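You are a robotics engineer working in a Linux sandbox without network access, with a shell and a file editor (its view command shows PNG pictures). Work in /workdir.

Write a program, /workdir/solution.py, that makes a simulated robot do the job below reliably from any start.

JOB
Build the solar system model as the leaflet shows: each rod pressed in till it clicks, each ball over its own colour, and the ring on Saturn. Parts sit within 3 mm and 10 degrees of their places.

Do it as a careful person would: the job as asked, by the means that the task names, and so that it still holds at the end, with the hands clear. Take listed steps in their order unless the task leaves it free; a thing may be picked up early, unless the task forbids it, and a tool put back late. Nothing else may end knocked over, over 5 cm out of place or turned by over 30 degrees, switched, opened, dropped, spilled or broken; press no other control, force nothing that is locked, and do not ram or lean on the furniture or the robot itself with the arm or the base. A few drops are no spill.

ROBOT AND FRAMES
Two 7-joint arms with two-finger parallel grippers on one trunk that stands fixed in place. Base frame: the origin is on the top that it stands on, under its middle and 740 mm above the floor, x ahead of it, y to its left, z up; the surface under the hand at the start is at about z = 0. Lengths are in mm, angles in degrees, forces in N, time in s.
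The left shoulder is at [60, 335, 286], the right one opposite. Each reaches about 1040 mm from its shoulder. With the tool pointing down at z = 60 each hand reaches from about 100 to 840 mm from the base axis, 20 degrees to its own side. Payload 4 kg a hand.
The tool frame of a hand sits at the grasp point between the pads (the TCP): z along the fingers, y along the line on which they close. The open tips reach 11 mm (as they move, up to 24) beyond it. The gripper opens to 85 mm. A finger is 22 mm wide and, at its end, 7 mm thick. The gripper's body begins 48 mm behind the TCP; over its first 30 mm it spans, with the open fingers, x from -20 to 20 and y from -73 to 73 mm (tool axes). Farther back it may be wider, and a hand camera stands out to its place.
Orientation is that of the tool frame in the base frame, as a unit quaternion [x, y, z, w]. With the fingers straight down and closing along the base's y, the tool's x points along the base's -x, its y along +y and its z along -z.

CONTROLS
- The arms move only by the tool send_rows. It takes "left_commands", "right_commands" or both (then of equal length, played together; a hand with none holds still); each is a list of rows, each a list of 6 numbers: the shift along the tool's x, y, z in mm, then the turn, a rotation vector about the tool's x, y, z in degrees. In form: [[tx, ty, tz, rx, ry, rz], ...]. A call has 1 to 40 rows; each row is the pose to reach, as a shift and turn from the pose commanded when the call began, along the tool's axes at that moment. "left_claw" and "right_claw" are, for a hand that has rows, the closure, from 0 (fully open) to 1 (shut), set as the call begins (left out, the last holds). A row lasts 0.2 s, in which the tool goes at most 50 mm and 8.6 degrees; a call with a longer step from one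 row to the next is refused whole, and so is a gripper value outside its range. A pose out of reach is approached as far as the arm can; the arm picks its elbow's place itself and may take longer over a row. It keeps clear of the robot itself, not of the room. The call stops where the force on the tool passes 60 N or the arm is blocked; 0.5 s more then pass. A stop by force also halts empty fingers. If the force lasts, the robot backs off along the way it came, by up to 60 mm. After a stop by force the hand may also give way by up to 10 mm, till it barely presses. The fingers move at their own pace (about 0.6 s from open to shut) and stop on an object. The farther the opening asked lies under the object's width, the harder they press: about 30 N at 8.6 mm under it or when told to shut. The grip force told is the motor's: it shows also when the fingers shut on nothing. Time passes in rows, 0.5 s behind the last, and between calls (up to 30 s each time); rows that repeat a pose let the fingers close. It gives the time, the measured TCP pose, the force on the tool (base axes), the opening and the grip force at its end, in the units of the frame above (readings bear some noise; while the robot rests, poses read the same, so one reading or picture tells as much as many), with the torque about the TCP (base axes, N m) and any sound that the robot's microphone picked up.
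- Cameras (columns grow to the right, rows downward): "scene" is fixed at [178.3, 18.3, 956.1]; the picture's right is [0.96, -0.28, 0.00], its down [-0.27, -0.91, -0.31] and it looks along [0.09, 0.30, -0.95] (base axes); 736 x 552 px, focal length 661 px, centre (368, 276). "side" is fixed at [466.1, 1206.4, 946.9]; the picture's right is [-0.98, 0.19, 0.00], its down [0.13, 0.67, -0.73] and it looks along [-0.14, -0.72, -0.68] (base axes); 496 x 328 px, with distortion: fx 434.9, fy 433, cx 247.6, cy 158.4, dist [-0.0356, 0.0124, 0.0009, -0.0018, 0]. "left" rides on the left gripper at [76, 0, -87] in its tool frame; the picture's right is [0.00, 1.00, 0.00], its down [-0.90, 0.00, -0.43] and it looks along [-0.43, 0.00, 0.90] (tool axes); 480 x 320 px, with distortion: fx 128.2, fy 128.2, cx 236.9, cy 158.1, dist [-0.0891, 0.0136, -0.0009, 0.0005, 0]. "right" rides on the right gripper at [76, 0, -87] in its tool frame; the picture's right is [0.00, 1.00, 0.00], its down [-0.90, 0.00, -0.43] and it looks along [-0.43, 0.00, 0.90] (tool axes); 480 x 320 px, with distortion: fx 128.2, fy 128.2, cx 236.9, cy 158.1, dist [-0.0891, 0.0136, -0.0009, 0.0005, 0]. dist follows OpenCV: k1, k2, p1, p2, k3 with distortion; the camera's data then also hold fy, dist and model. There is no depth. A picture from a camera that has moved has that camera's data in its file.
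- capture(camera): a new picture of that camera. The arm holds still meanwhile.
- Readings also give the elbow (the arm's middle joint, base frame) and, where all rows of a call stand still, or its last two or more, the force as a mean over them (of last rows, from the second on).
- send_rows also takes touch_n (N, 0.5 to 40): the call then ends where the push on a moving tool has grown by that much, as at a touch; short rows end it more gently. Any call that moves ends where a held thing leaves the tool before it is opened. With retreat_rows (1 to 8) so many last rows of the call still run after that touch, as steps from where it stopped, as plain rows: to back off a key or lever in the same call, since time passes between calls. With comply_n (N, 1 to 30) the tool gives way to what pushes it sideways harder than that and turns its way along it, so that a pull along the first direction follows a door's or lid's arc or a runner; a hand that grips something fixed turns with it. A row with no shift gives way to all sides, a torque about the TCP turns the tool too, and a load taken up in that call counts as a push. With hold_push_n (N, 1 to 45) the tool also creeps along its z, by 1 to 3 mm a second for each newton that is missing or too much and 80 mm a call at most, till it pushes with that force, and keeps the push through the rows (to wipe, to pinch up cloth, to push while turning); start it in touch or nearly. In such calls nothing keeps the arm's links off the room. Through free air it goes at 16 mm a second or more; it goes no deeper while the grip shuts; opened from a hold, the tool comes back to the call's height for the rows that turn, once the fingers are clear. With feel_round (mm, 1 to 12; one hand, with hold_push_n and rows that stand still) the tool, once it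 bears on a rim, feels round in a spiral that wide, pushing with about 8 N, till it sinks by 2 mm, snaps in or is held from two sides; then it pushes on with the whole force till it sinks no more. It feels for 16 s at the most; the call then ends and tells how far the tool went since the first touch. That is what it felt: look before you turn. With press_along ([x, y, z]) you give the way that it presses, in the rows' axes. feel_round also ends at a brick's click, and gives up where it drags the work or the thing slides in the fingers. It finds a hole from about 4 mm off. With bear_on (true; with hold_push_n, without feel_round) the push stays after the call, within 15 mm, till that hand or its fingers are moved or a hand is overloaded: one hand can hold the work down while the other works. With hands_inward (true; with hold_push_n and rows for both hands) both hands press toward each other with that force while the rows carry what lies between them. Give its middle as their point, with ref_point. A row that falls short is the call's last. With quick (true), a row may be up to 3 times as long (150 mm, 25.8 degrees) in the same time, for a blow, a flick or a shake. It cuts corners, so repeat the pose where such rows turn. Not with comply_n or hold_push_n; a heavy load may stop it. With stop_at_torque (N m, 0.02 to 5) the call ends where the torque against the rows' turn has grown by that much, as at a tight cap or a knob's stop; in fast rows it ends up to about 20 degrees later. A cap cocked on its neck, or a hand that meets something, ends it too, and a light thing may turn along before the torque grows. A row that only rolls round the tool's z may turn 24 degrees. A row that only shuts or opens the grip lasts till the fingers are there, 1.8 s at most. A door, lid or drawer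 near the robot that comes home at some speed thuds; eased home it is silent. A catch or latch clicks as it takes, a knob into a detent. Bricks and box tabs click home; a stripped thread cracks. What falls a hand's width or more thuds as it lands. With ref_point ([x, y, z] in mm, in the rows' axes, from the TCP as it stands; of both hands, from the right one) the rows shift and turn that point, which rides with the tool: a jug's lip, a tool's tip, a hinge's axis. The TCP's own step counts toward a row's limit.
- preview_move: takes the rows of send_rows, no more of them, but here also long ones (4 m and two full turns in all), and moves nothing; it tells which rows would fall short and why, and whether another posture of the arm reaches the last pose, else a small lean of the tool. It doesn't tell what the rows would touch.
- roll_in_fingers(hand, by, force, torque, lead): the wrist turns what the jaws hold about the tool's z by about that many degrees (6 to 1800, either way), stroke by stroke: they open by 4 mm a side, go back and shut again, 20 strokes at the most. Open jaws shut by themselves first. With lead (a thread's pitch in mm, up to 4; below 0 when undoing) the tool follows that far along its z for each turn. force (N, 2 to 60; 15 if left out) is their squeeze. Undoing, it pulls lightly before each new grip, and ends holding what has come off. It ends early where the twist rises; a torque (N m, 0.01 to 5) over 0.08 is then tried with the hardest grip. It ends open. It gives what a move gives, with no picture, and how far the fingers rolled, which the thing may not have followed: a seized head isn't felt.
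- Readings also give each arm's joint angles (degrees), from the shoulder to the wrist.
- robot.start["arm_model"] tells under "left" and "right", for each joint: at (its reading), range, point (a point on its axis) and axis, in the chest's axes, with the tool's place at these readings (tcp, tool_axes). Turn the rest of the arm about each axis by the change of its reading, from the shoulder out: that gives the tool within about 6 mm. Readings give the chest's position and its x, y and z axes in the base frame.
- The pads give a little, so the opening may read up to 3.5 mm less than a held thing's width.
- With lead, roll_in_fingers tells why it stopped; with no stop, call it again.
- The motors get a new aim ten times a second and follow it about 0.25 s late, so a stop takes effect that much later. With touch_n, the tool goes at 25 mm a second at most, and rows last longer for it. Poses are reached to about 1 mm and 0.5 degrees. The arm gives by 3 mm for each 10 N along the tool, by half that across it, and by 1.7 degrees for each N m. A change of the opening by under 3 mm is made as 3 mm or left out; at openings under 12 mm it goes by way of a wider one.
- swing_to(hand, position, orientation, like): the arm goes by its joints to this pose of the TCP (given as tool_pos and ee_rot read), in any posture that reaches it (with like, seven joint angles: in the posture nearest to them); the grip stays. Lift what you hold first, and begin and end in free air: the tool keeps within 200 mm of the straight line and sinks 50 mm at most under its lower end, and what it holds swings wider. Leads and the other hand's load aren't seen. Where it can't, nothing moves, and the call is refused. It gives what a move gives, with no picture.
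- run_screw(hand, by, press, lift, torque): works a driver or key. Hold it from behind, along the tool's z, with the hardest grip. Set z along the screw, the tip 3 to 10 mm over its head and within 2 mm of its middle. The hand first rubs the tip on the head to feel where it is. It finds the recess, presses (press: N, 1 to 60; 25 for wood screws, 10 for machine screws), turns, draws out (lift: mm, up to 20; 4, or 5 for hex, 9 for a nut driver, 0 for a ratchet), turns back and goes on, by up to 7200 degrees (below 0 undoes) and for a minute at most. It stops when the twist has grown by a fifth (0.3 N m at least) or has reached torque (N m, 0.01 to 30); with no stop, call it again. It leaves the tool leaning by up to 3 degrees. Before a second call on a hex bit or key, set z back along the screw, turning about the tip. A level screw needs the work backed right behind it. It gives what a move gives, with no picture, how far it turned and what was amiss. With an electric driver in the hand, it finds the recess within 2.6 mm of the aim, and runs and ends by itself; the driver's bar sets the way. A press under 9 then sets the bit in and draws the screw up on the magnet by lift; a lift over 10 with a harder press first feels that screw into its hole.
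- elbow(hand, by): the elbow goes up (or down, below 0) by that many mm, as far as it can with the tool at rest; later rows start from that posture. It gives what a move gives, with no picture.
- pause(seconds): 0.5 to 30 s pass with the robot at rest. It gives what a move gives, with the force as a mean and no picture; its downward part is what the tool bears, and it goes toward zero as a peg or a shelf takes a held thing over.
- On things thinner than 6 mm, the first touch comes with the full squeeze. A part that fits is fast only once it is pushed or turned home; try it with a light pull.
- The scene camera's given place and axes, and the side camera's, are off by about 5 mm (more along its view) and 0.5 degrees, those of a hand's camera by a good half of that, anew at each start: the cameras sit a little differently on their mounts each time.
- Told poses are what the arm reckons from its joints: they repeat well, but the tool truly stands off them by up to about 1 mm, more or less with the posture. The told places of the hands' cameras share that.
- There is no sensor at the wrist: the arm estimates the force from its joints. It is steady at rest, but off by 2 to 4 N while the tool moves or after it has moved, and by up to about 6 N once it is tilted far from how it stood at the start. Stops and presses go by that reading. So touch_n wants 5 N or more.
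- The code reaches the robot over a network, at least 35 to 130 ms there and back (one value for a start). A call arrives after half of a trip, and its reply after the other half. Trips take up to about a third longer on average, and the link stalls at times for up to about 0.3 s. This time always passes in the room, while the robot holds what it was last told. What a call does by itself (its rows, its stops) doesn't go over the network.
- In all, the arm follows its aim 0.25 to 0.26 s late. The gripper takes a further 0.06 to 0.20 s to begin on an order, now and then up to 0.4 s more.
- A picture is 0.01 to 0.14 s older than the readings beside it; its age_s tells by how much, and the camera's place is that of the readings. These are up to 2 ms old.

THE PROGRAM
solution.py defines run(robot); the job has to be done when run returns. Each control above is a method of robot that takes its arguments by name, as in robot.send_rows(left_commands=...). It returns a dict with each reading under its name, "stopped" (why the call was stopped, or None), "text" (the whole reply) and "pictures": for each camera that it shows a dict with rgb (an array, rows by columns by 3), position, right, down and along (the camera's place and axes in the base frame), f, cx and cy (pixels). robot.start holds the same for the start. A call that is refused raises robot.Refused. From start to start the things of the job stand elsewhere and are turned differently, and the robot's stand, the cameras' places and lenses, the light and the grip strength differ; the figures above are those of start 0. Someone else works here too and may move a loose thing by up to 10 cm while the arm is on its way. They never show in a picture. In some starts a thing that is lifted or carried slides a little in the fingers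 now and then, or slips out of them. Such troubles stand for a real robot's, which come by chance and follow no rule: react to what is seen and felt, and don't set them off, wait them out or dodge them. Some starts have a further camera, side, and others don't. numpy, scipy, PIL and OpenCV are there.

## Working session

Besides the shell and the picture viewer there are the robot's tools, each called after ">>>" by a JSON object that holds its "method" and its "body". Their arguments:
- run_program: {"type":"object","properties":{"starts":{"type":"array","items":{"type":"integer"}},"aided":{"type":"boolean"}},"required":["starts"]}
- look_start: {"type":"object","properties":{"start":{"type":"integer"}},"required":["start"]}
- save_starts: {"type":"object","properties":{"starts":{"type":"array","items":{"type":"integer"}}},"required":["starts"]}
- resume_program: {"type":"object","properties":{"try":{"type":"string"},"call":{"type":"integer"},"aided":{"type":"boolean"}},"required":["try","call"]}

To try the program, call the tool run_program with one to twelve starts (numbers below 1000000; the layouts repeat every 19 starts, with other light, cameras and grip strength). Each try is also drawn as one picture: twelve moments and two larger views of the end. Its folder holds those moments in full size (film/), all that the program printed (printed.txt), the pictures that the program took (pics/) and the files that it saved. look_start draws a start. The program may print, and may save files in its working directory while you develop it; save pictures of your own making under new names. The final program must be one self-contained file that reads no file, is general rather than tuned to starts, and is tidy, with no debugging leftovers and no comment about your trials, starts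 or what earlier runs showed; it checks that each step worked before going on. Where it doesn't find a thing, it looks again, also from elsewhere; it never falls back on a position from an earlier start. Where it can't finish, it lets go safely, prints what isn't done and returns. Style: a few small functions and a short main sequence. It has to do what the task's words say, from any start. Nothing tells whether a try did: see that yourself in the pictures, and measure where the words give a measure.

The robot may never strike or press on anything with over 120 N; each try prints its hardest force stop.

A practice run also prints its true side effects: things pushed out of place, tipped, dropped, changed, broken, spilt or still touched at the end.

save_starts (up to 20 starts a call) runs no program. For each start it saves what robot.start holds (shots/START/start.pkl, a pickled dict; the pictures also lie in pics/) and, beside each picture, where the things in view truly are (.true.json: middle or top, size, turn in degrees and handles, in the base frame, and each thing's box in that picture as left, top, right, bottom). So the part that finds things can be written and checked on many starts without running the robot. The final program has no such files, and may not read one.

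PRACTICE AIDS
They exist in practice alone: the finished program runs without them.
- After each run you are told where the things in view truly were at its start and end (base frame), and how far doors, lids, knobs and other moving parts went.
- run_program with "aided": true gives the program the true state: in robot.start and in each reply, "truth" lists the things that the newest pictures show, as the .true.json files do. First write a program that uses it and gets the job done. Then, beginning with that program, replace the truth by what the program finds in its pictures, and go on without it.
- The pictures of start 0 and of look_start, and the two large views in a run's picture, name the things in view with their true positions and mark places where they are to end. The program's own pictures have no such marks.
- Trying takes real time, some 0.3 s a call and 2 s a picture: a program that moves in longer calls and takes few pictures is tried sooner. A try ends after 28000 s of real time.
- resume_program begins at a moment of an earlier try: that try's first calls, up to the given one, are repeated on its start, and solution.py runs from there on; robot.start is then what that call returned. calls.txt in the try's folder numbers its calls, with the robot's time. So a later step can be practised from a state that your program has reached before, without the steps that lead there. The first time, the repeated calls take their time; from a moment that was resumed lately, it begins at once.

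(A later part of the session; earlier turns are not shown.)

```bash
cd /workdir; T=runs/023_start10/trace.txt; awk '/DROP white/{f=1} /== white rod of mars/{exit} f' $T | cut -c1-175 | grep -v "  disc \[" | awk 'NR<=24'; echo ...; awk '/DROP grey/{f=1} /== grey rod of venus/{exit} f' $T | cut -c1-175 | grep -v "  disc \[" | awk 'NR<=52'; echo ...;  awk '/DROP black rod of jup/{f=1} f' $T | cut -c1-175 | grep -v "  disc \[" | awk 'NR<=22'; grep -c ELBOW $T
```

```text
[88 205] DROP white rod of uranus [298.4 428.9  80.2]
[88 205] PRINT white rod of uranus: practice drop
[91 211] == white rod of uranus
[93 211]    search 0.88 [300. 414.  53.] [0.0, 0.0, 1.0] None
[111 256]    fit 5v score 0.91 sup 0.87 [302.1 426.2  29.1] [-0.23, 0.97, -0.05] moved [ 0.6 -0.8  0.4] true None
[111 256]    turn left [307.4 403.9  51.7 283.2 -38. ] 49.0
[120 273]    fit 3v score 0.71 sup 0.76 [302.6 422.6  29. ] [-0.22, 0.97, -0.09] moved [-1.5  1.9 -0.4] true None
[120 273]    turn left [307.2 402.3  52.7 282.7 -32. ] 52.0
[125 282]    took left [307.2 402.3  82.7 282.7 -32. ] open 8.0 hold [-5.1  0.  30.8] 52.2
[132 299]    put [585.  582.3 100.8 285.   52. ] [590.6 561.6  32.8] [0.0, 0.0, 1.0]
[151 342]    fit 5v score 0.76 sup 0.76 [585.  532.5   5.3] [0.12, 0.99, -0.04] moved [0.4 0.9 1.3] true None
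[151 342]    turn left [582.2 509.9  27.6 263.1 -38. ] 50.0
[164 362]    fit 3v score 0.63 sup 0.92 [584.3 533.5   5.6] [0.13, 0.99, 0.04] moved [ 0.3 -2.5  1.6] true None
[164 362]    turn left [587.3 555.9  27.6  82.5 -38. ] 49.0
[164 362]    via left [581.3 502.3 130.3 263.1 -38. ] [674.9 529.9 130.  263.1 -38. ] [587.3 555.9 172.6  82.5 -38. ]
[172 382]    took left [587.3 555.9  57.6  82.5 -38. ] open 8.0 hold [-4.7  0.  31.3] 49.4
[178 402]    put [585.1 581.9  99.2 285.   49.4] [590.2 561.9  30.3] [0.0, 0.0, 1.0]
[197 445]    fit 5v score 0.77 sup 0.97 [609.3 536.5   5.7] [-0.68, 0.74, -0.02] moved [0.  0.6 1.7] true None
[197 445]    turn left [616.7 528.4  26.2 312.6  -2. ] -2.0
[207 460]    fit 3v score 0.69 sup 0.98 [609.9 536.3   6.2] [-0.67, 0.74, 0.04] moved [ 0.1 -0.6  2.2] true None
[207 460]    turn left [618.2 527.   26.5 312.   -8. ] -8.0
[212 469]    took left [618.2 527.   56.5 312.   -8. ] open 8.0 hold [-10.   -0.   21.7] 84.2
[218 481]    put [547.1 349.4  71.  255.   -8. ] [550.  361.6   5.9] [-0.26, -0.97, -0.04]
[238 526]    fit 5v score 0.77 sup 0.83 [550.8 362.    5.1] [0.26, 0.96, -0.02] moved [ 0.3 -0.2  1.1] true None
...
[982 1888] DROP grey rod of earth [422.  355.6  91.1]
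[982 1888] PRINT grey rod of earth: practice drop
[985 1895] == grey rod of earth
[987 1895]    search 0.79 [432. 336.  28.] [-0.17, 0.98, 0.0] (array([-1., -2.,  0.]), 90)
[1004 1939]    fit 5v score 0.82 sup 0.83 [430.5 333.5  28.6] [-0.15, 0.99, -0.01] moved [ 0.5 -0.5  0.6] true (array([ 0.5,  0.5, -0.6]), 90)
[1004 1939]    turn left [434.7 306.4  51.3 278.9 -38. ] 52.0
[1015 1957]    fit 3v score 0.64 sup 0.84 [429.7 334.7  29.7] [-0.17, 0.98, 0.02] moved [ 0.2 -0.8  1.7] true (array([ 1.3, -0.7, -1.7]), 90)
[1015 1957]    turn left [432.2 320.   49.6 279.9  -2. ] -2.0
[1021 1969]    took left [432.2 320.   79.6 279.9  -2. ] open 8.0 hold [-14.3   0.   20.5] 89.2
[1028 1982]    put [547.6 346.   70.6 255.   -2. ] [551.6 360.7   5.6] [-0.25, -0.97, -0.02]
[1048 2028]    fit 5v score 0.70 sup 0.90 [551.6 360.4   3.7] [0.26, 0.97, 0.0] moved [-0.4  0.7 -0.3] true (array([ 0.4, -0.4,  0.3]), 90)
[1048 2028]    turn left [559.  387.4  27.2  74.8 -38. ] 52.0
[1060 2051]    fit 3v score 0.65 sup 0.88 [548.9 349.6   3.7] [0.27, 0.96, 0.04] moved [-3.2 -8.3 -4.3] true (array([ 3.1, 10.4,  0.3]), 90)
[1060 2051]    turn left [556.4 376.7  27.8  74.6 -38. ] 49.0
[1066 2061]    took left [556.4 376.7  57.8  74.6 -38. ] open 8.0 hold [-7.5 -0.  35.7] 49.3
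[1069 2070]    seat [422.7 295.4  78.   90.   49.3]
[1071 2076]    hops (0.6,0.7)2.9
[1072 2078]    ! heard: thud
[1081 2094]    press [60.  0.] 14.2/-0 -0.9/1 -2.8/1 -5.7/0 -7.9/0 -10.0/2 11.9/0
[1081 2094] PRINT grey rod of earth: it did not go home
[1084 2101] == grey rod of earth
[1095 2114]    fit 3v score 0.37 sup 0.47 [433.9 326.9  64. ]  moved [ 0.1 -0.2 -0. ] true None
[1101 2123] PRINT grey rod of earth: the fingers did not close on it
[1105 2130] == grey rod of earth
[1122 2165]    fit 5v score 0.80 sup 0.82 [421.2 346.9  28.6] [-0.07, 1.0, 0.02] moved [ 0.8 -1.4  0.6] true (array([ 0.8,  1.1, -0.6]), 90)
[1122 2165]    turn left [423.1 319.7  50.9 273.9 -38. ] 52.0
[1130 2180]    fit 3v score 0.66 sup 0.84 [420.8 350.1  28.6] [-0.08, 1.0, 0.04] moved [-0.9  1.1  0.6] true (array([ 1.2, -2.1, -0.6]), 90)
[1130 2180]    turn left [419.6 364.9  50.5  94.6  -2. ] -2.0
[1136 2195]    took left [419.6 364.9  80.5  94.6  -2. ] open 8.0 hold [-13.9   0.   21.8] 85.6
[1143 2216]    put [547.  347.   70.8 255.   -2. ] [551.4 361.3   4.5] [-0.25, -0.97, 0.05]
[1163 2262]    fit 5v score 0.70 sup 0.89 [551.6 363.    3.9] [0.26, 0.97, -0.0] moved [-0.3  0.1 -0.1] true (array([0.4, 1. , 0.1]), 90)
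[1163 2262]    turn left [558.9 389.9  27.1  74.9 -38. ] 52.0
[1174 2284]    fit 3v score 0.60 sup 0.90 [548.3 351.2   3.5] [0.26, 0.96, 0.06] moved [-2.3 -7.8 -4.4] true (array([ 3.7, 12.8,  0.5]), 90)
[1174 2284]    turn left [555.6 378.4  28.   74.8 -38. ] 49.0
[1180 2294]    took left [555.6 378.4  58.   74.8 -38. ] open 8.0 hold [-6.7 -0.  37. ] 48.8
[1183 2303]    seat [422.8 294.   78.4  90.   48.8]
[1185 2309]    hops (0.3,0.1)0.8
[1195 2326]    press [60.  0.] 14.4/-1 0.4/2 -1.9/1 -4.5/1 -7.2/1 -9.9/1 13.0/-1
[1195 2326] PRINT grey rod of earth: it did not go home
[1198 2334] == grey rod of earth
[1209 2347]    fit 3v score 0.40 sup 0.58 [433.4 325.7  64.9]  moved [-0.3  0.3  0.9] true None
[1215 2356] PRINT grey rod of earth: the fingers did not close on it
[1219 2364] == grey rod of earth
[1236 2399]    fit 5v score 0.76 sup 0.78 [417.8 348.3  28.9] [-0.17, 0.99, 0.0] moved [-1.1 -0.4  0.9] true (array([ 1.2, -0.3, -0.9]), 90)
[1236 2399]    turn left [422.4 321.5  51.1 279.7 -38. ] 52.0
[1245 2415]    fit 3v score 0.62 sup 0.79 [417.4 351.3  29.1] [-0.17, 0.99, 0.01] moved [-0.9  2.5  1.1] true (array([ 1.6, -3.3, -1.1]), 90)
[1245 2415]    turn left [421.9 324.7  51.  279.6 -38. ] 52.0
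[1250 2424]    took left [421.9 324.7  81.  279.6 -38. ] open 8.0 hold [-8.   0.  33.8] 53.0
[1257 2444]    put [521.7 339.7 109.2 240.   52. ] [511.4 321.1  37.2] [0.0, 0.0, 1.0]
[1277 2492]    fit 5v score 0.78 sup 0.94 [510.5 320.7  39.7]  moved [ 0.1  0.5 -0.3] true (array([0.5, 0.3, 0.3]), 180)
[1288 2511]    fit 3v score 0.64 sup 0.85 [510.3 321.1  40.2]  moved [ 0.8 -0.1  0.2] true (array([ 0.7, -0.1, -0.2]), 180)
[1295 2521]    took left [510.3 321.1  94.8   0.    0. ] open 8.0 hold [ 0.  0. 25.] -0.1
...
[1778 3353] DROP black rod of jupiter [417.9 307.8 101.9]
[1778 3353] PRINT black rod of jupiter: practice drop
[1781 3360] == black rod of jupiter
[1783 3360]    search 0.67 [405. 300.  28.] [0.26, 0.97, 0.0] None
[1800 3405]    fit 5v score 0.57 sup 0.73 [403.9 299.8  27.6] [0.27, 0.96, 0.0] moved [-0.1 -0.7 -0.4] true None
[1800 3405]    turn left [395.2 268.9  51.1 254.2 -38. ] 52.0
[1811 3422]    fit 3v score 0.61 sup 0.80 [403.2 300.3  28.8] [0.28, 0.96, 0.05] moved [0.3 1.6 0.8] true None
[1811 3422]    turn left [397.8 281.7  49.4  73.8   4. ] 4.0
[1817 3438]    took left [397.8 281.7  79.4  73.8   4. ] open 8.0 hold [18.2  0.  22.4] -88.4
[1824 3453]    put [534.2 351.1  70.7  30.    4. ] [551.4 360.7   4.6] [-0.86, -0.5, -0.04]
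[1842 3489]    fit 5v score 0.90 sup 0.92 [550.7 360.    5.3] [0.86, 0.5, 0.03] moved [-1.2  0.3  1.3] true None
[1842 3489]    turn left [577.3 375.5  27.6  30.2 -38. ] 51.0
[1851 3508]    fit 2v score 0.91 sup 0.90 [553.4 361.    4.4] [0.87, 0.5, -0.01] moved [2.2 2.  0.4] true None
[1851 3508]    turn left [536.6 351.3  26.4  29.9   4. ] 4.0
[1858 3522]    took left [536.6 351.3  56.4  29.9   4. ] open 8.0 hold [17.8  0.  24. ] -85.4
[1865 3534]    put [537.4 347.1  71.7  45.    4. ] [551.5 361.    4. ] [-0.7, -0.71, 0.01]
[1884 3571]    fit 5v score 0.91 sup 0.90 [550.  359.5   3.4] [0.71, 0.71, -0.01] moved [-1.   0.5 -0.6] true None
[1884 3571]    turn left [536.1 345.8  26.4  44.8   4. ] 4.0
[1894 3591]    fit 3v score 0.91 sup 1.00 [549.6 359.1   4.5] [0.71, 0.71, -0.01] moved [-0.8  0.6  0.5] true None
[1894 3591]    turn left [535.9 345.4  26.4  44.9   4. ] 4.0
[1899 3599]    took left [535.9 345.4  56.4  44.9   4. ] open 8.0 hold [18.3  0.  23.5] -85.7
[1906 3611]    put [537.1 346.8  71.3  45.    4. ] [551.2 361.    4. ] [-0.7, -0.71, 0.01]
0
```

```bash
cd /workdir; ls dev runs; cat dev/mk.sh; wc -l dev/p*.py; cat dev/p1_kit.py
```

```text
dev:
base.py
cam.py
e1.py
e2.py
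e3.py
e4.py
e5.py
e6.py
e7.py
e8.py
ed.py
final.py
lib.py
log.py
mk.sh
mont.py
p1_kit.py
p2_see.py
p3_move.py
p4_job.py
resume.py
t_dry.py
t_hand.py
t_scene.py
x_drop.py
x_hop.py
x_res.py
x_slip.py
x_sw.py
x_t1.py

runs:
002_start0
003_start0
004_start0
005_start0
006_start0
007_start0
008_start0
009_start0
010_start5
011_start5
012_start0
013_start0
014_start0
015_start1
015_start2
015_start3
015_start4
016_start1
017_start6
018_start4
018_start7
018_start8
019_start6
020_start9
021_start9
022_start9
023_start10
#!/bin/sh
cd /workdir; cat dev/p1_kit.py dev/p2_see.py dev/p3_move.py dev/p4_job.py > dev/final.py
cat dev/final.py $@ > solution.py; python3 -c "import ast;ast.parse(open('solution.py').read())"; wc -l dev/final.py
  194 dev/p1_kit.py
  230 dev/p2_see.py
  255 dev/p3_move.py
  590 dev/p4_job.py
 1269 total
"""Builds the solar system model: nine rods clicked into the disc, nine balls on them, the ring on Saturn."""
import copy
import itertools
import re

import cv2
import numpy as np
from scipy.ndimage import maximum_filter
from scipy.optimize import least_squares
from scipy.spatial.transform import Rotation

UP = np.array([0.0, 0.0, 1.0])

# ---------------------------------------------------------------- the kit (mm, degrees)

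DISC_TOP, DISC_RADIUS, SOCKET_RADIUS, SOCKET_DEPTH = 24.0, 128.0, 12.0, 15.0
RACK_TOP, RACK_FLOOR, RACK_PITCH, RACK_HALF = 24.0, 6.0, (60.0, 50.0, 0.0), (77.0, 67.0)
TRAY_TOP, PEG_HEIGHT, TRAY_PITCH, TRAY_HALF = 12.0, 10.0, (85.0, 72.0, 0.0), (110.0, 95.0)
ROD_RADIUS, BALL_FLAT, LEDGE_RADIUS, LEDGE_DROP = 4.0, 6.0, 22.0, 3.5
RING_OUTER, RING_INNER, RING_THICKNESS, STAND_TOP = 29.0, 19.0, 5.0, 14.0

# A tone is (log red/green, log green/blue, log brightness against the picture's bright parts).
RODS = {  # length, tone
    "white": (58.0, (0.01, 0.04, -0.05)),
    "grey": (80.0, (0.0, 0.01, -0.6)),
    "black": (102.0, (0.02, 0.04, -1.4)),
}
PLANETS = {  # in the leaflet's order: rod, socket (radius, angle), ball radius, peg on the tray, tone
    "neptune": ("white", (112, 356), 16.5, (1, 0), (0.15, -0.62, -0.75)),
    "uranus": ("white", (104, 288), 17.0, (0, -1), (-0.62, 0.01, -0.55)),
    "mars": ("white", (80, 322), 13.0, (1, -1), (0.78, 0.20, -0.9)),
    "earth": ("grey", (72, 145), 15.0, (-1, 0), (-0.51, -0.27, -0.7)),
    "venus": ("grey", (65, 25), 14.0, (1, 1), (0.05, 0.19, -0.2)),
    "mercury": ("grey", (58, 248), 12.0, (0, 0), (-0.02, -0.04, -0.5)),
    "saturn": ("black", (96, 200), 18.0, (0, 1), (0.13, 0.35, -0.35)),
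    "jupiter": ("black", (88, 86), 23.0, (-1, 1), (0.36, 0.45, -0.4)),
    "sun": ("black", (0, 0), 27.0, (-1, -1), (0.22, 1.09, -0.4)),
}
RING_TONE = (0.14, 0.47, -0.35)


def unit(v):
    return v / (np.linalg.norm(v, axis=-1, keepdims=True) + 1e-9)


def heading(degrees):
    a = np.radians(degrees)
    return np.stack([np.cos(a), np.sin(a), 0 * a], -1)


def bearing(v):
    return np.degrees(np.arctan2(v[1], v[0]))


def placed(points, pose):
    """Points of a body, seen in the base frame; pose is x, y, z, yaw and optionally two leans."""
    angles = np.r_[pose[3:], 0, 0][:3]
    return Rotation.from_euler("ZYX", angles, degrees=True).apply(points) + pose[:3]


SOCKETS = {name: spec[1][0] * heading(spec[1][1]) for name, spec in PLANETS.items()}
PEGS = np.array([(*spec[3], 0) for spec in PLANETS.values()]) * TRAY_PITCH
RACK_HOLES = np.array(list(itertools.product((-1, 0, 1), (-1, 0, 1), (0,)))) * RACK_PITCH


def circle(centre, radius, eye, count=24):
    """Outline of a level circle: points, and outward normals square to the line of sight."""
    out = heading(np.arange(count) * 360 / count)
    points = centre[..., None, :] + radius * out
    return points, unit(np.cross(points - eye, np.cross(UP, out)))


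def beads(start, end, radius):
    """A rod-shaped obstacle as a row of spheres (x, y, z, radius)."""
    centres = np.linspace(start, end, 2 + int(1.5 * np.linalg.norm(np.subtract(end, start)) / radius))
    return np.c_[centres, np.full(len(centres), radius)]


def joined(outlines):
    return tuple(np.concatenate(each, -2) for each in zip(*outlines))


class Part:
    """A loose part of the kit.

    pos is its middle (None while unknown) and axis the direction that is to point up. Its lowest point lies foot
    under its middle; when it is in place, its middle is seat above the disc, having gone down by entry from the
    first touch. It goes in from capture off, and stops lower from funnel off. tilts are those that suit the hand."""
    handle = 0.0

    def __init__(self, name, planet, tone, width, foot):
        self.name, self.planet, self.tone, self.width, self.foot = name, planet, np.array(tone), width, foot
        self.pos, self.axis, self.ruled_out = None, UP, []
        self.strayed, self.lost, self.done = False, False, False

    @property
    def upright(self):
        return self.axis[2] > 0.98

    def underside(self):
        """Points on which it may rest, from its middle."""
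        return [-self.foot * UP]

    def attitudes(self, roughly_known):
        """The directions that its axis may have."""
        return [self.axis]


class Rod(Part):
    """Only one end clicks in, and both look alike. head is where the other end is known to point, else zero."""
    capture, funnel, entry, tilts = 0.65, 2.7, SOCKET_DEPTH, (0, -7, 7, -14, 14, -20, -26, -33)

    def __init__(self, planet):
        colour = PLANETS[planet][0]
        length, tone = RODS[colour]
        super().__init__(f"{colour} rod of {planet}", planet, tone, 2 * ROD_RADIUS, length / 2)
        self.seat, self.handle, self.head = self.foot - SOCKET_DEPTH, 0.36 * self.foot, np.zeros(3)

    def underside(self):
        along = np.linspace(-self.foot, self.foot, 9)[:, None] * self.axis
        return along[:1] if self.upright else along - ROD_RADIUS * UP

    def attitudes(self, roughly_known):
        if not roughly_known:
            return [UP, *heading(np.arange(0, 180, 5))]
        turns = itertools.product((-5, 0, 5), np.arange(-0.4, 0.41, 0.1))
        return [UP] if self.upright else [unit(heading(bearing(self.axis) + turn) + rise * UP) for turn, rise in turns]

    def spheres(self):
        return beads(self.pos - (self.foot - 2) * self.axis, self.pos + (self.foot - 2) * self.axis, ROD_RADIUS + 0.5)

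    def body(self, centre, eye, count=5):
        hidden = RACK_TOP - RACK_FLOOR if self.upright else 0
        return centre[..., None, :] + np.linspace(hidden + 4 - self.foot, self.foot - 4, count)[:, None] * self.axis

    def outline(self, centre, eye, count=24):
        core = self.body(centre, eye, count // 2)
        side = unit(np.cross(core - eye, self.axis))
        ends = [] if self.upright else np.repeat([self.axis, -self.axis], count // 12, 0)
        caps = [(centre[..., None, :] + self.foot * end, end + 0 * core[..., :1, :]) for end in ends]
        return joined([*((core + ROD_RADIUS * s, s) for s in (side, -side)), *caps])


class Ball(Part):
    capture, funnel, tilts = 2.0, 0.0, (35, 30, 40, 25, 45, 18, 52, 10, 0, -10, -20)

    def __init__(self, planet):
        rod, _, self.radius, _, tone = PLANETS[planet]
        width = 2 * (LEDGE_RADIUS if planet == "saturn" else self.radius)
        super().__init__(f"{planet} ball", planet, tone, width, np.sqrt(self.radius ** 2 - BALL_FLAT ** 2))
        bore = min(1.2 * self.radius, 20)
        self.seat, self.entry = RODS[rod][0] - SOCKET_DEPTH + self.radius - bore, bore - self.radius + self.foot

    def underside(self):
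        return [-(self.foot if self.upright else self.radius) * UP]

    def spheres(self):
        return np.array([[*self.pos, self.width / 2]])

    def rim(self, centre, eye, count):
        sight = (centre - eye)[..., None, :]
        across = unit(np.cross(sight, UP + [1e-3, 0, 0]))
        turn = heading(np.arange(count) * 360 / count)
        out = turn[:, :1] * across + turn[:, 1:2] * unit(np.cross(sight, across))
        return out, self.radius / np.sqrt(np.maximum(1 - self.radius ** 2 / (sight ** 2).sum(-1, keepdims=True), 0.1))

    def body(self, centre, eye):
        out, radius = self.rim(centre, eye, 6)
        return centre[..., None, :] + 0.6 * radius * out

    def outline(self, centre, eye, count=24):
        out, radius = self.rim(centre, eye, count)
        ledge = [circle(centre - LEDGE_DROP * UP, LEDGE_RADIUS, eye, count // 2)] if self.width > 2 * self.radius else []
        return joined([(centre[..., None, :] + radius * out, out), *(ledge if self.upright else [])])


class Ring(Part):
    capture, funnel, entry, tilts = 2.5, 0.0, 18.0, (15, 8, 22, 0, 30, -10, 40, -20)

    def __init__(self):
        super().__init__("ring", "saturn", RING_TONE, 2 * RING_OUTER, RING_THICKNESS / 2)
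        self.seat = Ball("saturn").seat

    def spheres(self):
        return np.c_[circle(self.pos, RING_OUTER - 4, UP)[0], np.full(24, 4.5)]

    def body(self, centre, eye):
        return circle(centre + self.foot * UP, (RING_OUTER + RING_INNER) / 2, eye, 8)[0]

    def outline(self, centre, eye, count=24):
        top = centre + self.foot * UP
        inner, outward = circle(top, RING_INNER, eye, count // 2)
        return joined([circle(top, RING_OUTER, eye, count // 2), (inner, -outward)])
```

```bash
cd /workdir; cat dev/p4_job.py
```

```text
# ---------------------------------------------------------------- knowing where things are

LOOKOUTS = (("right", (140, 80, 260, 100, 10)), ("right", (290, 240, 280, 60, 15)),
            ("left", (420, 470, 280, 20, 0)), ("left", (330, 620, 280, 50, 0)))
TABLE_EDGES = np.array([(-0.707, 0.707, 260), (0.707, -0.707, 230)])


def on_table(points, margin=0):
    return (points[:, :2] @ TABLE_EDGES[:, :2].T < TABLE_EDGES[:, 2] - margin).all(1)


class Bench:
    """The hands, and what is known about the table. felt is what fingers have met; nests are emptied rack holes."""
    def __init__(self, robot):
        self.robot, self.hands = robot, {side: Hand(robot, side) for side in SHOULDERS}
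        self.rods, self.balls, self.ring = [Rod(p) for p in PLANETS], [Ball(p) for p in PLANETS], Ring()
        self.parts = [*self.rods, *self.balls, self.ring]
        self.disc, self.rack, self.tray, self.stand = None, None, None, None
        self.scene_mount, self.first_view, self.felt, self.nests = np.zeros(6), None, np.zeros((0, 4)), []

    def goal(self, part):
        return placed(SOCKETS[part.planet], self.disc) + part.seat * UP

    def in_place(self, part):
        return part.pos is not None and part.upright and np.linalg.norm(part.pos - self.goal(part)) < 3

    def set_disc(self, pose, doubt=0.0):
        """Notes the disc's pose, if it differs by more than doubt from the known one, and moves what is on it along."""
        pose, sockets = np.r_[pose[:2], DISC_TOP, pose[3]], list(SOCKETS.values())
        if self.disc is None or np.abs(placed(sockets, pose) - placed(sockets, self.disc)).max() > doubt:
            riding = [part for part in self.parts if self.disc is not None and self.in_place(part)]
            self.disc = pose
            for part in riding:
                part.pos = self.goal(part)

    def boards(self):
        """The rack and the tray as far as they are known: pose, half sizes and top."""
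        boards = (self.tray, TRAY_HALF, TRAY_TOP), (self.rack, RACK_HALF, RACK_TOP)
        return [board for board in boards if board[0] is not None]

    def floor(self, points):
        """The height of what lies under the points."""
        height = np.where(outside(points, [(*self.disc[:2], DISC_RADIUS)]), 0.0, DISC_TOP)
        for pose, half, top in self.boards():
            height[(np.abs(placed(points - pose[:3], [0, 0, 0, -pose[3]])[..., :2]) < half).all(-1)] = top
        return height

    def known(self, *without):
        """The parts whose places are known, as spheres."""
        spheres = [part.spheres() for part in self.parts if part.pos is not None and part not in without]
        return np.concatenate([np.zeros((0, 4)), *spheres])

    def obstacles(self, *without):
        pegs = [] if self.tray is None else placed(PEGS, self.tray)
        pegs = [beads(peg, peg + (PEG_HEIGHT - 3) * UP, 3) for peg in pegs]
        return np.concatenate([ROBOT_BODY, self.felt, self.known(*without), *pegs])

    def raised(self, point):
        """As obstacles, those of the disc, the rack and the tray that are higher than the floor at the point."""
        rings = [radius * heading(np.arange(0, 360, 700 / radius)) for radius in np.arange(DISC_RADIUS - 8, 0, -20)]
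        tops = [np.concatenate(rings) + self.disc[:3]]
        for pose, half, top in self.boards():
            x, y = np.meshgrid(*(np.linspace(8 - size, size - 8, 13) for size in half))
            tops.append(placed(np.c_[x.ravel(), y.ravel(), 0 * x.ravel()], pose) * [1, 1, 0] + top * UP)
        tops = np.concatenate(tops)
        return np.insert(tops[tops[:, 2] > self.floor(point[None]) + 3] - 8 * UP, 3, 8, 1)

    def places(self, part, area, step):
        """Where in the area the part's middle could be: resting on something, and not where another thing is."""
        taken = [(*other.pos[:2], 0.4 * (other.width + part.width))
                 for other in self.parts if other.pos is not None and other is not part and other.upright]
        stand = [] if self.stand is None else [(*self.stand[:2], RING_INNER)]
        cells = grid(area, 0, step).reshape(-1, 3)
        cells = cells[on_table(cells, -30) & outside(cells, taken + part.ruled_out + ([] if part is self.ring else stand))]
        cells[:, 2] = np.max([self.floor(cells + point) - point[2] for point in part.underside()], 0)
        if part is self.ring:
            cells[~outside(cells, stand) | (not stand), 2] = STAND_TOP + part.foot
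        elif isinstance(part, Rod) and part.upright and self.rack is not None:
            holes = np.c_[placed(RACK_HOLES, self.rack)[:, :2], np.full(len(RACK_HOLES), 20)]
            cells[~outside(cells, holes), 2] = RACK_FLOOR + part.foot
        return cells

    def park(self, *hands):
        for hand in hands:
            hand.travel(np.array(PARKING[hand.side], float), self.obstacles())

    def use(self, hand):
        """Takes the other hand out of this one's way."""
        self.park(*(other for other in self.hands.values() if other is not hand))
        return hand

    def overviews(self):
        """Views of the table: from the fixed camera, then from the hands at several places."""
        self.park(*self.hands.values())
        yield View(self.robot.capture(camera="scene")["pictures"]["scene"], self.scene_mount)
        for side, pose in LOOKOUTS:
            self.use(self.hands[side]).travel(np.array(pose, float), self.obstacles())
            yield self.hands[side].look()


def disc_in(view, guess=None):
    """The disc's pose in this view, near the guess or else anywhere; None if it does not show."""
    pose = None if guess is None else fit_disc(view, guess, trusted=True)
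    return fit_disc(view, spot_disc(view)) if pose is None else pose


def find_disc(bench):
    for view in bench.overviews():
        pose = disc_in(view, bench.disc)
        if pose is not None:
            return bench.set_disc(pose, 2.5)
    raise Setback("the disc is nowhere to be seen")


def spot(bench, views, part, area, step, earlier=None):
    """Notes the likeliest place in the area, and the likeliest attitude, for the part; gives their score."""
    on_the_model = bench.goal(part) + np.arange(0, 1 if isinstance(part, Rod) else part.entry, 4)[:, None] * UP
    options = [(0.0, None, UP)]
    for part.axis in part.attitudes(part.pos is not None):
        cells = np.r_[bench.places(part, area, step), on_the_model if part.strayed and part.upright else on_the_model[:0]]
        new = np.ones(len(cells)) if earlier is None else novelty(views[0], earlier, part.body(cells, earlier.eye)).mean(1)
        cells, new = cells[new > 0.3], new[new > 0.3]
        if len(cells):
            score = new * np.mean([likeness(view, part, cells) for view in views], 0)
            options.append((score.max(), cells[score.argmax()], part.axis))
    score, part.pos, part.axis = max(options, key=lambda option: option[0])
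    return score


def find_parts(bench, view):
    """Notes the rack, the tray and the parts that show in this view and have no known place yet."""
    busy = [(*bench.disc[:2], DISC_RADIUS)]
    if bench.rack is None:
        bench.rack = spot_holder(view, bench.rods, RACK_HOLES, RACK_FLOOR, busy)
        for rod, hole in zip(bench.rods, [] if bench.rack is None else placed(RACK_HOLES, bench.rack)):
            rod.pos = hole + rod.foot * UP
    if bench.tray is None:
        bench.tray = spot_holder(view, bench.balls, PEGS, TRAY_TOP, busy)
    for ball, peg in zip(bench.balls, [] if bench.tray is None else placed(PEGS, bench.tray)):
        if ball.pos is None and spot(bench, [view], ball, around(peg, 42), 1.5) < 0.33:
            ball.pos = None
    if bench.ring.pos is None:
        if spot(bench, [view], bench.ring, WORK_AREA, 2.5) < 0.5:
            bench.ring.pos = None
        bench.stand = bench.ring.pos


def survey(bench):
    """Finds all things anew."""
    for count, view in enumerate(bench.overviews()):
        if count == 0:
            bench.first_view, bench.rack, bench.tray, bench.stand = view, None, None, None
            for part in bench.parts:
                part.pos = None
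        find_parts(bench, view)
        if all(part.pos is not None for part in bench.parts):
            break
    bench.first_view.hide(bench.known())


def search(bench, part):
    """Looks for a part that is no longer where it was."""
    part.strayed, part.lost, part.axis = True, True, UP
    for count, view in enumerate(bench.overviews()):
        view.hide(bench.known(part))
        if spot(bench, [view], part, WORK_AREA, 3, None if count else bench.first_view) > 0.33:
            return
        part.pos = None
    part.ruled_out = []
    raise Setback("it is nowhere to be seen")


def look_around(bench, hand, poses, spheres):
    """Views from five of the poses that differ as much as can be."""
    chosen, axes = [0], tool_axes(poses)
    while len(chosen) < min(5, len(poses)):
        chosen.append(np.linalg.norm(axes[:, None] - axes[chosen], axis=(2, 3)).min(1).argmax())
    for pose in sorted(poses[chosen], key=lambda p: hand.joints(p[None])[0, 6]) if len(poses) else []:
        bench.use(hand).travel(pose, spheres)
        yield hand.look()


def calibrate_hand(bench, hand):
    """Looks at the disc from several sides to learn how the hand's camera truly sits."""
    poses, spheres, hand.mount = poses_at(bench.disc[:3], [5, 0, 135], range(-20, 41, 10)), bench.obstacles(), np.zeros(6)
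    views = list(look_around(bench, hand, poses[hand.rate(poses, hand.opening, spheres, 45, [0]) < 0.8], spheres))
    discs = [fit_disc(view, spot_disc(view, around(bench.disc, 130))) for view in views]
    seen = [(view, disc) for view, disc in zip(views, discs) if disc is not None]
    if len(seen) < 3:
        raise Setback(f"the {hand.side} camera does not see the disc")
    hand.mount, disc, disagreement = calibrate(*zip(*seen))
    if disagreement > 4:
        raise Setback("the disc moved while it was measured")
    bench.set_disc(disc)


def align_overview(bench):
    """Corrects the fixed camera's place by the disc as the hands have measured it."""
    view = next(bench.overviews())
    seen = disc_in(view)
    if seen is not None:
        on_top = view.eye + (seen[:3] - view.eye) * (DISC_TOP - view.eye[2]) / (seen[2] - view.eye[2])
        if np.linalg.norm(bench.disc[:3] - on_top) < 25:
            bench.scene_mount[:3] += view.axes @ (bench.disc[:3] - on_top)


def get_ready(bench):
    find_disc(bench)
    survey(bench)
    for hand in bench.hands.values():
        calibrate_hand(bench, hand)
    align_overview(bench)
    survey(bench)


# ---------------------------------------------------------------- handling the parts

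LOWEST_TILT, HIGHEST_TILT = -38, 52


def open_for(part):
    return min(max(part.width + 14, 28), FULL_OPENING)


def hold_for(part, room, *tilts):
    """Where the pads are to meet the part, whose middle is room above the floor: as deep as these tilts allow."""
    sin, cos = np.sin(np.radians(tilts)), np.cos(np.radians(tilts))
    aside = -6 * sin.mean(0)
    depth = np.minimum(((room - 1.3 - 11 * abs(sin) - aside * sin) / cos).min(0), 14)
    return np.stack([aside, 0 * aside, tip(part.width) - depth], -1), depth


def best_pose(hand, poses, opening, spheres):
    cost = hand.rate(poses, opening, spheres)
    return poses[cost.argmin()], cost.min()


def plan_direct(bench, part, hands, tilts):
    """The hand and the pose that suit both taking the upright part and setting it in its place; None if there is none."""
    near, best = np.r_[bench.obstacles(part), bench.raised(part.pos)], (8.0, None)
    far = bench.obstacles(*(other for other in bench.parts if other.planet == part.planet))
    for rank, tilt in enumerate(tilts if part.upright else ()):
        hold, depth = hold_for(part, part.pos[2] - bench.floor(part.pos[None])[0], tilt)
        above, cost = part.handle * UP, 0.15 * rank + max(1 - depth, 0)
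        for hand in hands:
            if cost < best[0]:
                grasp, taking = best_pose(hand, poses_at(part.pos + above, hold, [tilt]), open_for(part), near)
                setting = best_pose(hand, poses_at(bench.goal(part) + above, hold, [tilt]), open_for(part), far)[1]
                best = cheapest([best, (cost + taking + setting, (hand, grasp, None))])
    return best[1]


def plan_turn(bench, part, hands):
    """The hand, the pose, and the tilt for setting down, that bring a part as near to upright as can be."""
    lying = isinstance(part, Rod) and not part.upright
    yaws = bearing(part.axis) + np.array([0, 180]) if lying else YAWS
    poses = poses_at(part.pos, np.zeros(3), np.arange(LOWEST_TILT, HIGHEST_TILT + 1, 6), yaws)
    axis, tilts = part.axis @ tool_axes(poses), poses[:, 4]
    ends = -np.sign(axis[:, 2:]) if lying else 1
    final = righting_tilt(ends * axis).clip(LOWEST_TILT, HIGHEST_TILT)
    lean = np.degrees(np.arccos((ends * axis * heading(final - 90)[:, [0, 2, 1]]).sum(1).clip(-1, 1)))
    if lying:
        final, lean = np.where(lean < 1, final, tilts), np.where(lean < 1, 0, 90)
        lean += 500 * (ends[:, 0] * (part.axis @ part.head) < -0.3)
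    hold, depth = hold_for(part, part.pos[2] - bench.floor(part.pos[None])[0], tilts, *([] if lying else [final]))
    poses[:, :3] += part.handle * ends * part.axis - np.einsum("nij,nj->ni", tool_axes(poses), hold)
    near = np.r_[bench.obstacles(part), bench.raised(part.pos)]
    cost = np.array([hand.rate(poses, open_for(part), near, 10) for hand in hands])
    cost += lean / 20 + (np.abs(tilts) + np.abs(final)) / 150 + (0 if lying else np.maximum(4.5 - depth, 0))
    cost += [[hand.side == "right"] for hand in hands]  # only the left hand reaches the rack
    which, best = np.unravel_index(cost.argmin(), cost.shape)
    if cost.min() > 25:
        raise Setback("no hand can get at it")
    return hands[which], poses[best], final[best]


def plan_grasp(bench, part, hands):
    return plan_direct(bench, part, hands, part.tilts) or plan_turn(bench, part, hands)


def locate(bench, part, views, reach=0):
    """Notes the part's exact place from close views, in which it is first sought within reach."""
    expected, part.pos = part.pos, part.pos if views and not reach else None
    if views and reach:
        spot(bench, views, part, around(expected, reach), 2.5)
    score = 0 if part.pos is None else spot(bench, views, part, around(part.pos, 16), 1.5)
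    if score < 0.25 or score * fit_part(views, part, [3, 3, 1.5 if part.strayed else 0.3]) < 0.15:
        part.pos = None
        part.ruled_out.append((*expected[:2], 12))
        raise Setback("it is not where it was thought to be")


def measure(bench, hand, part, grasp):
    """Looks at the part from the left, from the right and from straight on."""
    views, spheres, axes = [], np.r_[bench.obstacles(), bench.raised(part.pos)], tool_axes(grasp)
    for side in (-1, 1, 0):
        sights = [(16 - 0.3 * back, side * aside, 70 + back) for back in (0, 25, 50, 80) for aside in (70, 45)]
        poses = np.array([np.r_[part.pos - axes @ sight, grasp[3:]] for sight in sights])
        cost = hand.rate(poses, hand.opening, spheres, 25, [0]) + np.arange(len(poses)) * 0.05
        if cost.min() < 3 or not (side or views):
            hand.travel(poses[cost.argmin()], spheres)
            views.append(hand.look())
    locate(bench, part, views)


def examine(bench, part):
    """Looks at a part that has strayed from all sides, to learn how it lies."""
    spheres = np.r_[bench.obstacles(), bench.raised(part.pos)]
    poses = np.concatenate([poses_at(part.pos, [0, 0, back], (-36, -24, -10, 10, 30)) for back in (60, 90, 130)])
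    hand, free = max(((hand, hand.rate(poses, hand.opening, spheres, 25, [0]) < 1.5) for hand in bench.hands.values()),
                     key=lambda option: option[1].sum())
    views, others = list(look_around(bench, hand, poses[free], spheres)), bench.known(part)
    for view in views:
        view.hide(others[np.linalg.norm(others[:, :3] - view.eye, axis=1) < np.linalg.norm(part.pos - view.eye)])
    left_at = part.pos
    locate(bench, part, views, 50)
    if isinstance(part, Ball):
        way, darkness = spot_hole(views, part)
        if darkness > 0.27:
            part.axis = -way
        elif not part.upright:  # the hole is on the underside: reckon from how the ball was set down and has rolled
            rolled = Rotation.from_rotvec(np.cross(UP, part.pos - left_at) / (part.width / 2)).apply(part.axis)
            part.axis = rolled if 0.4 < rolled[2] < 0.95 else UP


def take(bench, hand, part, grasp):
    hand.travel(grasp + 45 * RISE, np.r_[bench.obstacles(), bench.raised(part.pos)])
    hand.push(grasp[:3] + 4 * UP - hand.pose[:3], step=4, touch_n=8)
    if hand.stopped:
        tips = [(0, side * (hand.opening / 2 + 4), tip(hand.opening) + 4) for side in (-1, 1)]
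        bench.felt = np.r_[bench.felt[-2:], np.insert(hand.pos + tips @ hand.axes.T, 3, 3, 1)]
        raise Setback("the fingers met something on the way down")
    hand.move(grasp, step=2)
    hand.grip(0)
    if not 0.75 * part.width < hand.opening < part.width + 2:
        raise Setback("the fingers did not close on it")
    if isinstance(part, Rod) and not part.strayed:
        bench.nests.append(np.r_[part.pos[:2], RACK_TOP])
    if isinstance(part, Rod) and part.axis @ hand.axes[:, 2] > 0:
        part.axis = -part.axis
    hand.load = Load(part, hand.pos, hand.axes)
    for each in bench.hands.values():
        each.clicked = False
    part.pos, part.axis, part.strayed, part.ruled_out, bench.felt = None, UP, True, [], bench.felt[:0]
    hand.rise(30)


def plan_seat(bench, hand):
    """The pose that would set the held part in its place; None if the hand cannot."""
    load, part = hand.load, hand.load.part
    others = bench.obstacles(*(other for other in bench.parts if other.planet == part.planet))
    seat, cost = best_pose(hand, poses_at(bench.goal(part), load.middle, [load.tilt]), open_for(part), others)
    return seat if cost < 8 and abs(load.axis[1]) < 0.1 else None


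def carry(bench, hand, part):
    """Brings the held part over its place, as the hand's camera sees that; gives the pose that would seat it."""
    checked = False
    for _ in range(5):
        goal, seat = bench.goal(part), plan_seat(bench, hand)
        if seat is None:
            raise Setback("its place is out of reach")
        bench.use(hand).travel(seat + (part.entry + 40) * RISE, bench.obstacles())
        view = hand.look()
        slid = 0 if isinstance(part, Rod) else slide(view, hand)
        view.hide([(*hand.pos + hand.axes @ hand.load.middle, part.width / 2)])
        disc = disc_in(view, bench.disc)
        if disc is not None:
            bench.set_disc(disc)
        elif not checked:
            checked = True
            find_disc(bench)
            continue
        shift = bench.goal(part) - goal
        if np.linalg.norm(shift) < 5:
            return seat + np.r_[shift - slid, 0, 0]
    raise Setback("the disc does not stay put")


def slide(view, hand):
    """How far to the side the held part is seen from where it is thought to be."""
    part = copy.copy(hand.load.part)
    part.pos = expected = hand.pos + hand.axes @ hand.load.middle
    return (fit_part([view], part, [2, 2, 1]) > 0.4) * (part.pos - expected) * [1, 1, 0]


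def next_try(part, misses):
    """Where the hole most likely is, given the places (x, y, height) at which the part was stopped."""
    holes = grid(around(np.zeros(2), 8), 0, 0.2).reshape(-1, 3)[:, :2]
    away = np.linalg.norm(holes[:, None] - misses[:, :2], axis=-1)
    tops = misses[:, 2] + np.maximum(part.funnel - away, 0)
    top = np.median(tops, 1)
    cost = 1.5 * np.log1p(((tops - top[:, None]) / 0.35) ** 2).sum(1) + np.log1p(((top - part.entry) / 0.6) ** 2)
    cost += 2 * np.log1p((holes ** 2).sum(1) / 1.5 ** 2) + 3 * np.exp(-(away / part.capture) ** 4).sum(1)
    return holes[cost.argmin()]


def lower_in(hand, part, seat):
    """Lowers the part till it touches; where that is too early, tries again a little to one side."""
    misses, above = np.zeros((0, 3)), part.entry + 4
    hand.push(seat[:3] + above * UP - hand.pose[:3], step=4, touch_n=6)
    if hand.stopped:
        above = hand.pos[2] - seat[2] + 5
    for _ in range(14):
        aim = seat[:3] + np.r_[next_try(part, misses) if len(misses) else (0, 0), above]
        if len(misses) or hand.stopped:
            hand.push((aim[2] - hand.pose[2]) * UP, step=4)
            hand.move(aim, step=8)
        hand.push(-(above + 4) * UP, touch_n=5.5)
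        if hand.stopped and 3 < hand.pos[2] - seat[2] < part.entry - 3.5:
            hand.push((seat[2] - 1 - hand.pose[2]) * UP, touch_n=9)
        if hand.pos[2] - seat[2] < part.entry / 2:
            return True
        misses = np.r_[misses, [hand.pos - seat[:3]]]
        above = max(misses[:, 2].max(), part.entry) + 3
    hand.push(40 * UP, step=8)
    return False


def press_home(bench, hand, rod):
    """Presses on the rod's top with shut fingers, harder step by step, till it clicks; tells whether it has."""
    top, spheres = bench.goal(rod) + rod.foot * UP, bench.obstacles(rod)
    poses = poses_at(top, [0, 0, tip(0)], (0, -5, -10, -15, -20, -25))
    cost = hand.rate(poses, 0, spheres, lifts=[-15, 0, 20]) + np.abs(poses[:, 4]) / 15
    cost += np.linalg.norm(tool_axes(poses) - hand.axes, axis=(1, 2)) / 5
    pose = poses[cost.argmin()]
    hand.rise(max(pose[2] + 14 - hand.pose[2], 0), 15)
    hand.grip(0)
    hand.travel(pose + 10 * RISE, spheres)
    idle, fingers = hand.force[2], hand.axes[:, 2]
    down = unit(-UP - fingers[2] * fingers)
    hand.push(-10 * UP, step=2)
    for _ in range(12):
        if hand.clicked or hand.stopped or hand.force[2] - idle > 50 or hand.pos[2] < pose[2] - 8:
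            break
        hand.push(2.5 * down, step=1.3)
    clicked = any(each.clicked for each in bench.hands.values())
    at_bottom = hand.force[2] - idle > 50 and abs(hand.pos[2] - pose[2]) < 2
    hand.push(pose[:3] + 12 * UP - hand.pose[:3], step=6)
    if not (clicked or at_bottom):
        raise Setback("it did not go home")
    return clicked


def confirm(bench, hand, part):
    """Backs off and looks whether the part sits at its place."""
    hand.rise(45, 15)
    if fit_part([hand.look()], part, [0.7, 0.7, 3]) < 0.3 or not bench.in_place(part):
        part.pos = bench.goal(part)
        raise Setback("it does not seem to sit right")


def plan_rest(bench, hand, spot, tilt):
    """The cost and the pose for setting the held part down at this spot. Room for the hand to lean counts."""
    spheres, opening = np.r_[bench.obstacles(), bench.raised(spot)], open_for(hand.load.part)
    poses, *leaning = (poses_at(spot, hand.load.middle, [each], YAWS[::2]) for each in (tilt, LOWEST_TILT, HIGHEST_TILT))
    cost = hand.rate(poses, opening, spheres, lifts=[0, 40])
    cost += sum(hand.rate(each, opening, spheres, lifts=[0]).clip(0, 4) for each in leaning) / 4
    return cost.min() + (3 if spot[2] < RACK_TOP else 0), poses[cost.argmin()]


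def put_down(bench, hand, tilt):
    """Sets what the hand holds down at this tilt: a ball on a rack hole, where it cannot roll, else on the table."""
    load, part = hand.load, hand.load.part
    part.axis = tool_axes(np.array([0, 0, 0, 0, tilt])) @ load.axis
    spots = grid(around(bench.disc, 240), 0, 40).reshape(-1, 3)
    spots = spots[on_table(spots, 70) & (bench.floor(spots) == 0)]
    spots = np.array([*spots, *(bench.nests if isinstance(part, Ball) else [])])
    spots = spots[outside(spots, bench.obstacles()[:, [0, 1, 3]] + [0, 0, 40])]
    height = -min(point[2] for point in part.underside())
    cost, pose = cheapest([(11, None), *(plan_rest(bench, hand, spot + height * UP, tilt) for spot in spots)])
    if pose is None:
        raise Setback("there is no room to set it down")
    bench.use(hand).travel(pose + 25 * RISE, np.r_[bench.obstacles(), bench.raised(np.zeros(3))])
    hand.push(-14 * UP, step=4, touch_n=6)
    if not hand.stopped:
        hand.push(-20 * UP, step=1, touch_n=5)
    part.pos, part.axis = hand.pos + hand.axes @ load.middle, hand.axes @ load.axis
    part.axis = UP if part.upright else part.axis
    hand.grip(open_for(part))
    hand.rise(45)


def turn_over(bench, hand):
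    """Sets the held part down turned as far as the hand can."""
    put_down(bench, hand, LOWEST_TILT if hand.load.tilt > 7 else HIGHEST_TILT)


def lay_down(bench, rod):
    """Draws a rod that stands on its head out of its socket and lays it down."""
    plan = plan_direct(bench, rod, list(bench.hands.values()), (LOWEST_TILT, HIGHEST_TILT, -30, 44))
    if plan is None:
        raise Setback("no hand can get at it")
    hand, grasp, _ = plan
    bench.use(hand).grip(open_for(rod))
    take(bench, hand, rod, grasp)
    turn_over(bench, hand)
    rod.head = -rod.axis


def let_go(bench):
    """Leaves both hands empty and clear of everything."""
    for hand in bench.hands.values():
        if hand.pos[2] < 200:
            if not hand.load:
                hand.grip(hand.opening + 8)
            hand.rise(45)
        if hand.load:
            put_down(bench, hand, hand.load.tilt if LOWEST_TILT <= hand.load.tilt <= HIGHEST_TILT else hand.pose[4])
    bench.park(*bench.hands.values())


def fetch(bench, part):
    """Takes the part unless it is in its place, and gives the hand. A fallen one is turned up, if need be in goes."""
    for _ in range(6):
        if part.pos is None:
            find_disc(bench)
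            search(bench, part)
        if part.strayed and not bench.in_place(part):
            examine(bench, part)
        hand, grasp, _ = plan_grasp(bench, part, list(bench.hands.values()))
        bench.use(hand).grip(open_for(part))
        measure(bench, hand, part, grasp)
        if bench.in_place(part):
            return hand
        _, grasp, tilt = plan_grasp(bench, part, [hand])
        take(bench, hand, part, grasp)
        if plan_seat(bench, hand) is not None:
            return hand
        put_down(bench, hand, hand.load.tilt if tilt is None else tilt)
    raise Setback("it does not stay upright")


def install(bench, part):
    hand = fetch(bench, part)
    if hand.load:
        if not lower_in(hand, part, carry(bench, hand, part)):
            if isinstance(part, Ball):
                turn_over(bench, hand)
            raise Setback("it does not go in")
        hand.grip(open_for(part))
        part.pos = bench.goal(part)
        if not isinstance(part, Rod):
            confirm(bench, hand, part)
    if isinstance(part, Rod) and not press_home(bench, hand, part) and part.lost:
        lay_down(bench, part)
        raise Setback("it did not click, so it is tried the other way up")
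    part.done = True


def review(bench):
    """Marks the balls and the ring as not done where the fixed camera does not see them in their places."""
    find_disc(bench)
    view = next(bench.overviews())
    for part in (*bench.balls, bench.ring):
        if part.done and likeness(view, part, grid(around(part.pos, 6), part.pos[2], 1).reshape(-1, 3)).max() < 0.3:
            part.done = False


def insist(bench, name, step, *arguments, attempts=10):
    """Does a step, and begins it anew after a setback; tells whether it worked in the end."""
    for attempt in range(attempts):
        try:
            if attempt:
                let_go(bench)
            step(bench, *arguments)
            return True
        except (Setback, bench.robot.Refused) as setback:
            print(f"{name}: {setback}")
    return False


def build(bench):
    """Installs the parts in the leaflet's order, each once those under it are there."""
    for index, part in enumerate(bench.parts):
        if not part.done and all(other.done for other in bench.parts[:index] if other.planet == part.planet):
            if not insist(bench, part.name, install, part):
                insist(bench, part.name, let_go)


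def run(robot):
    bench = Bench(robot)
    if insist(bench, "getting ready", get_ready):
        build(bench)
        insist(bench, "looking it over", review, attempts=2)
        build(bench)
    insist(bench, "clearing the hands", let_go)
    missing = [part.name for part in bench.parts if not part.done]
    print("Not done: " + ", ".join(missing) if missing else "The model is built.")
```

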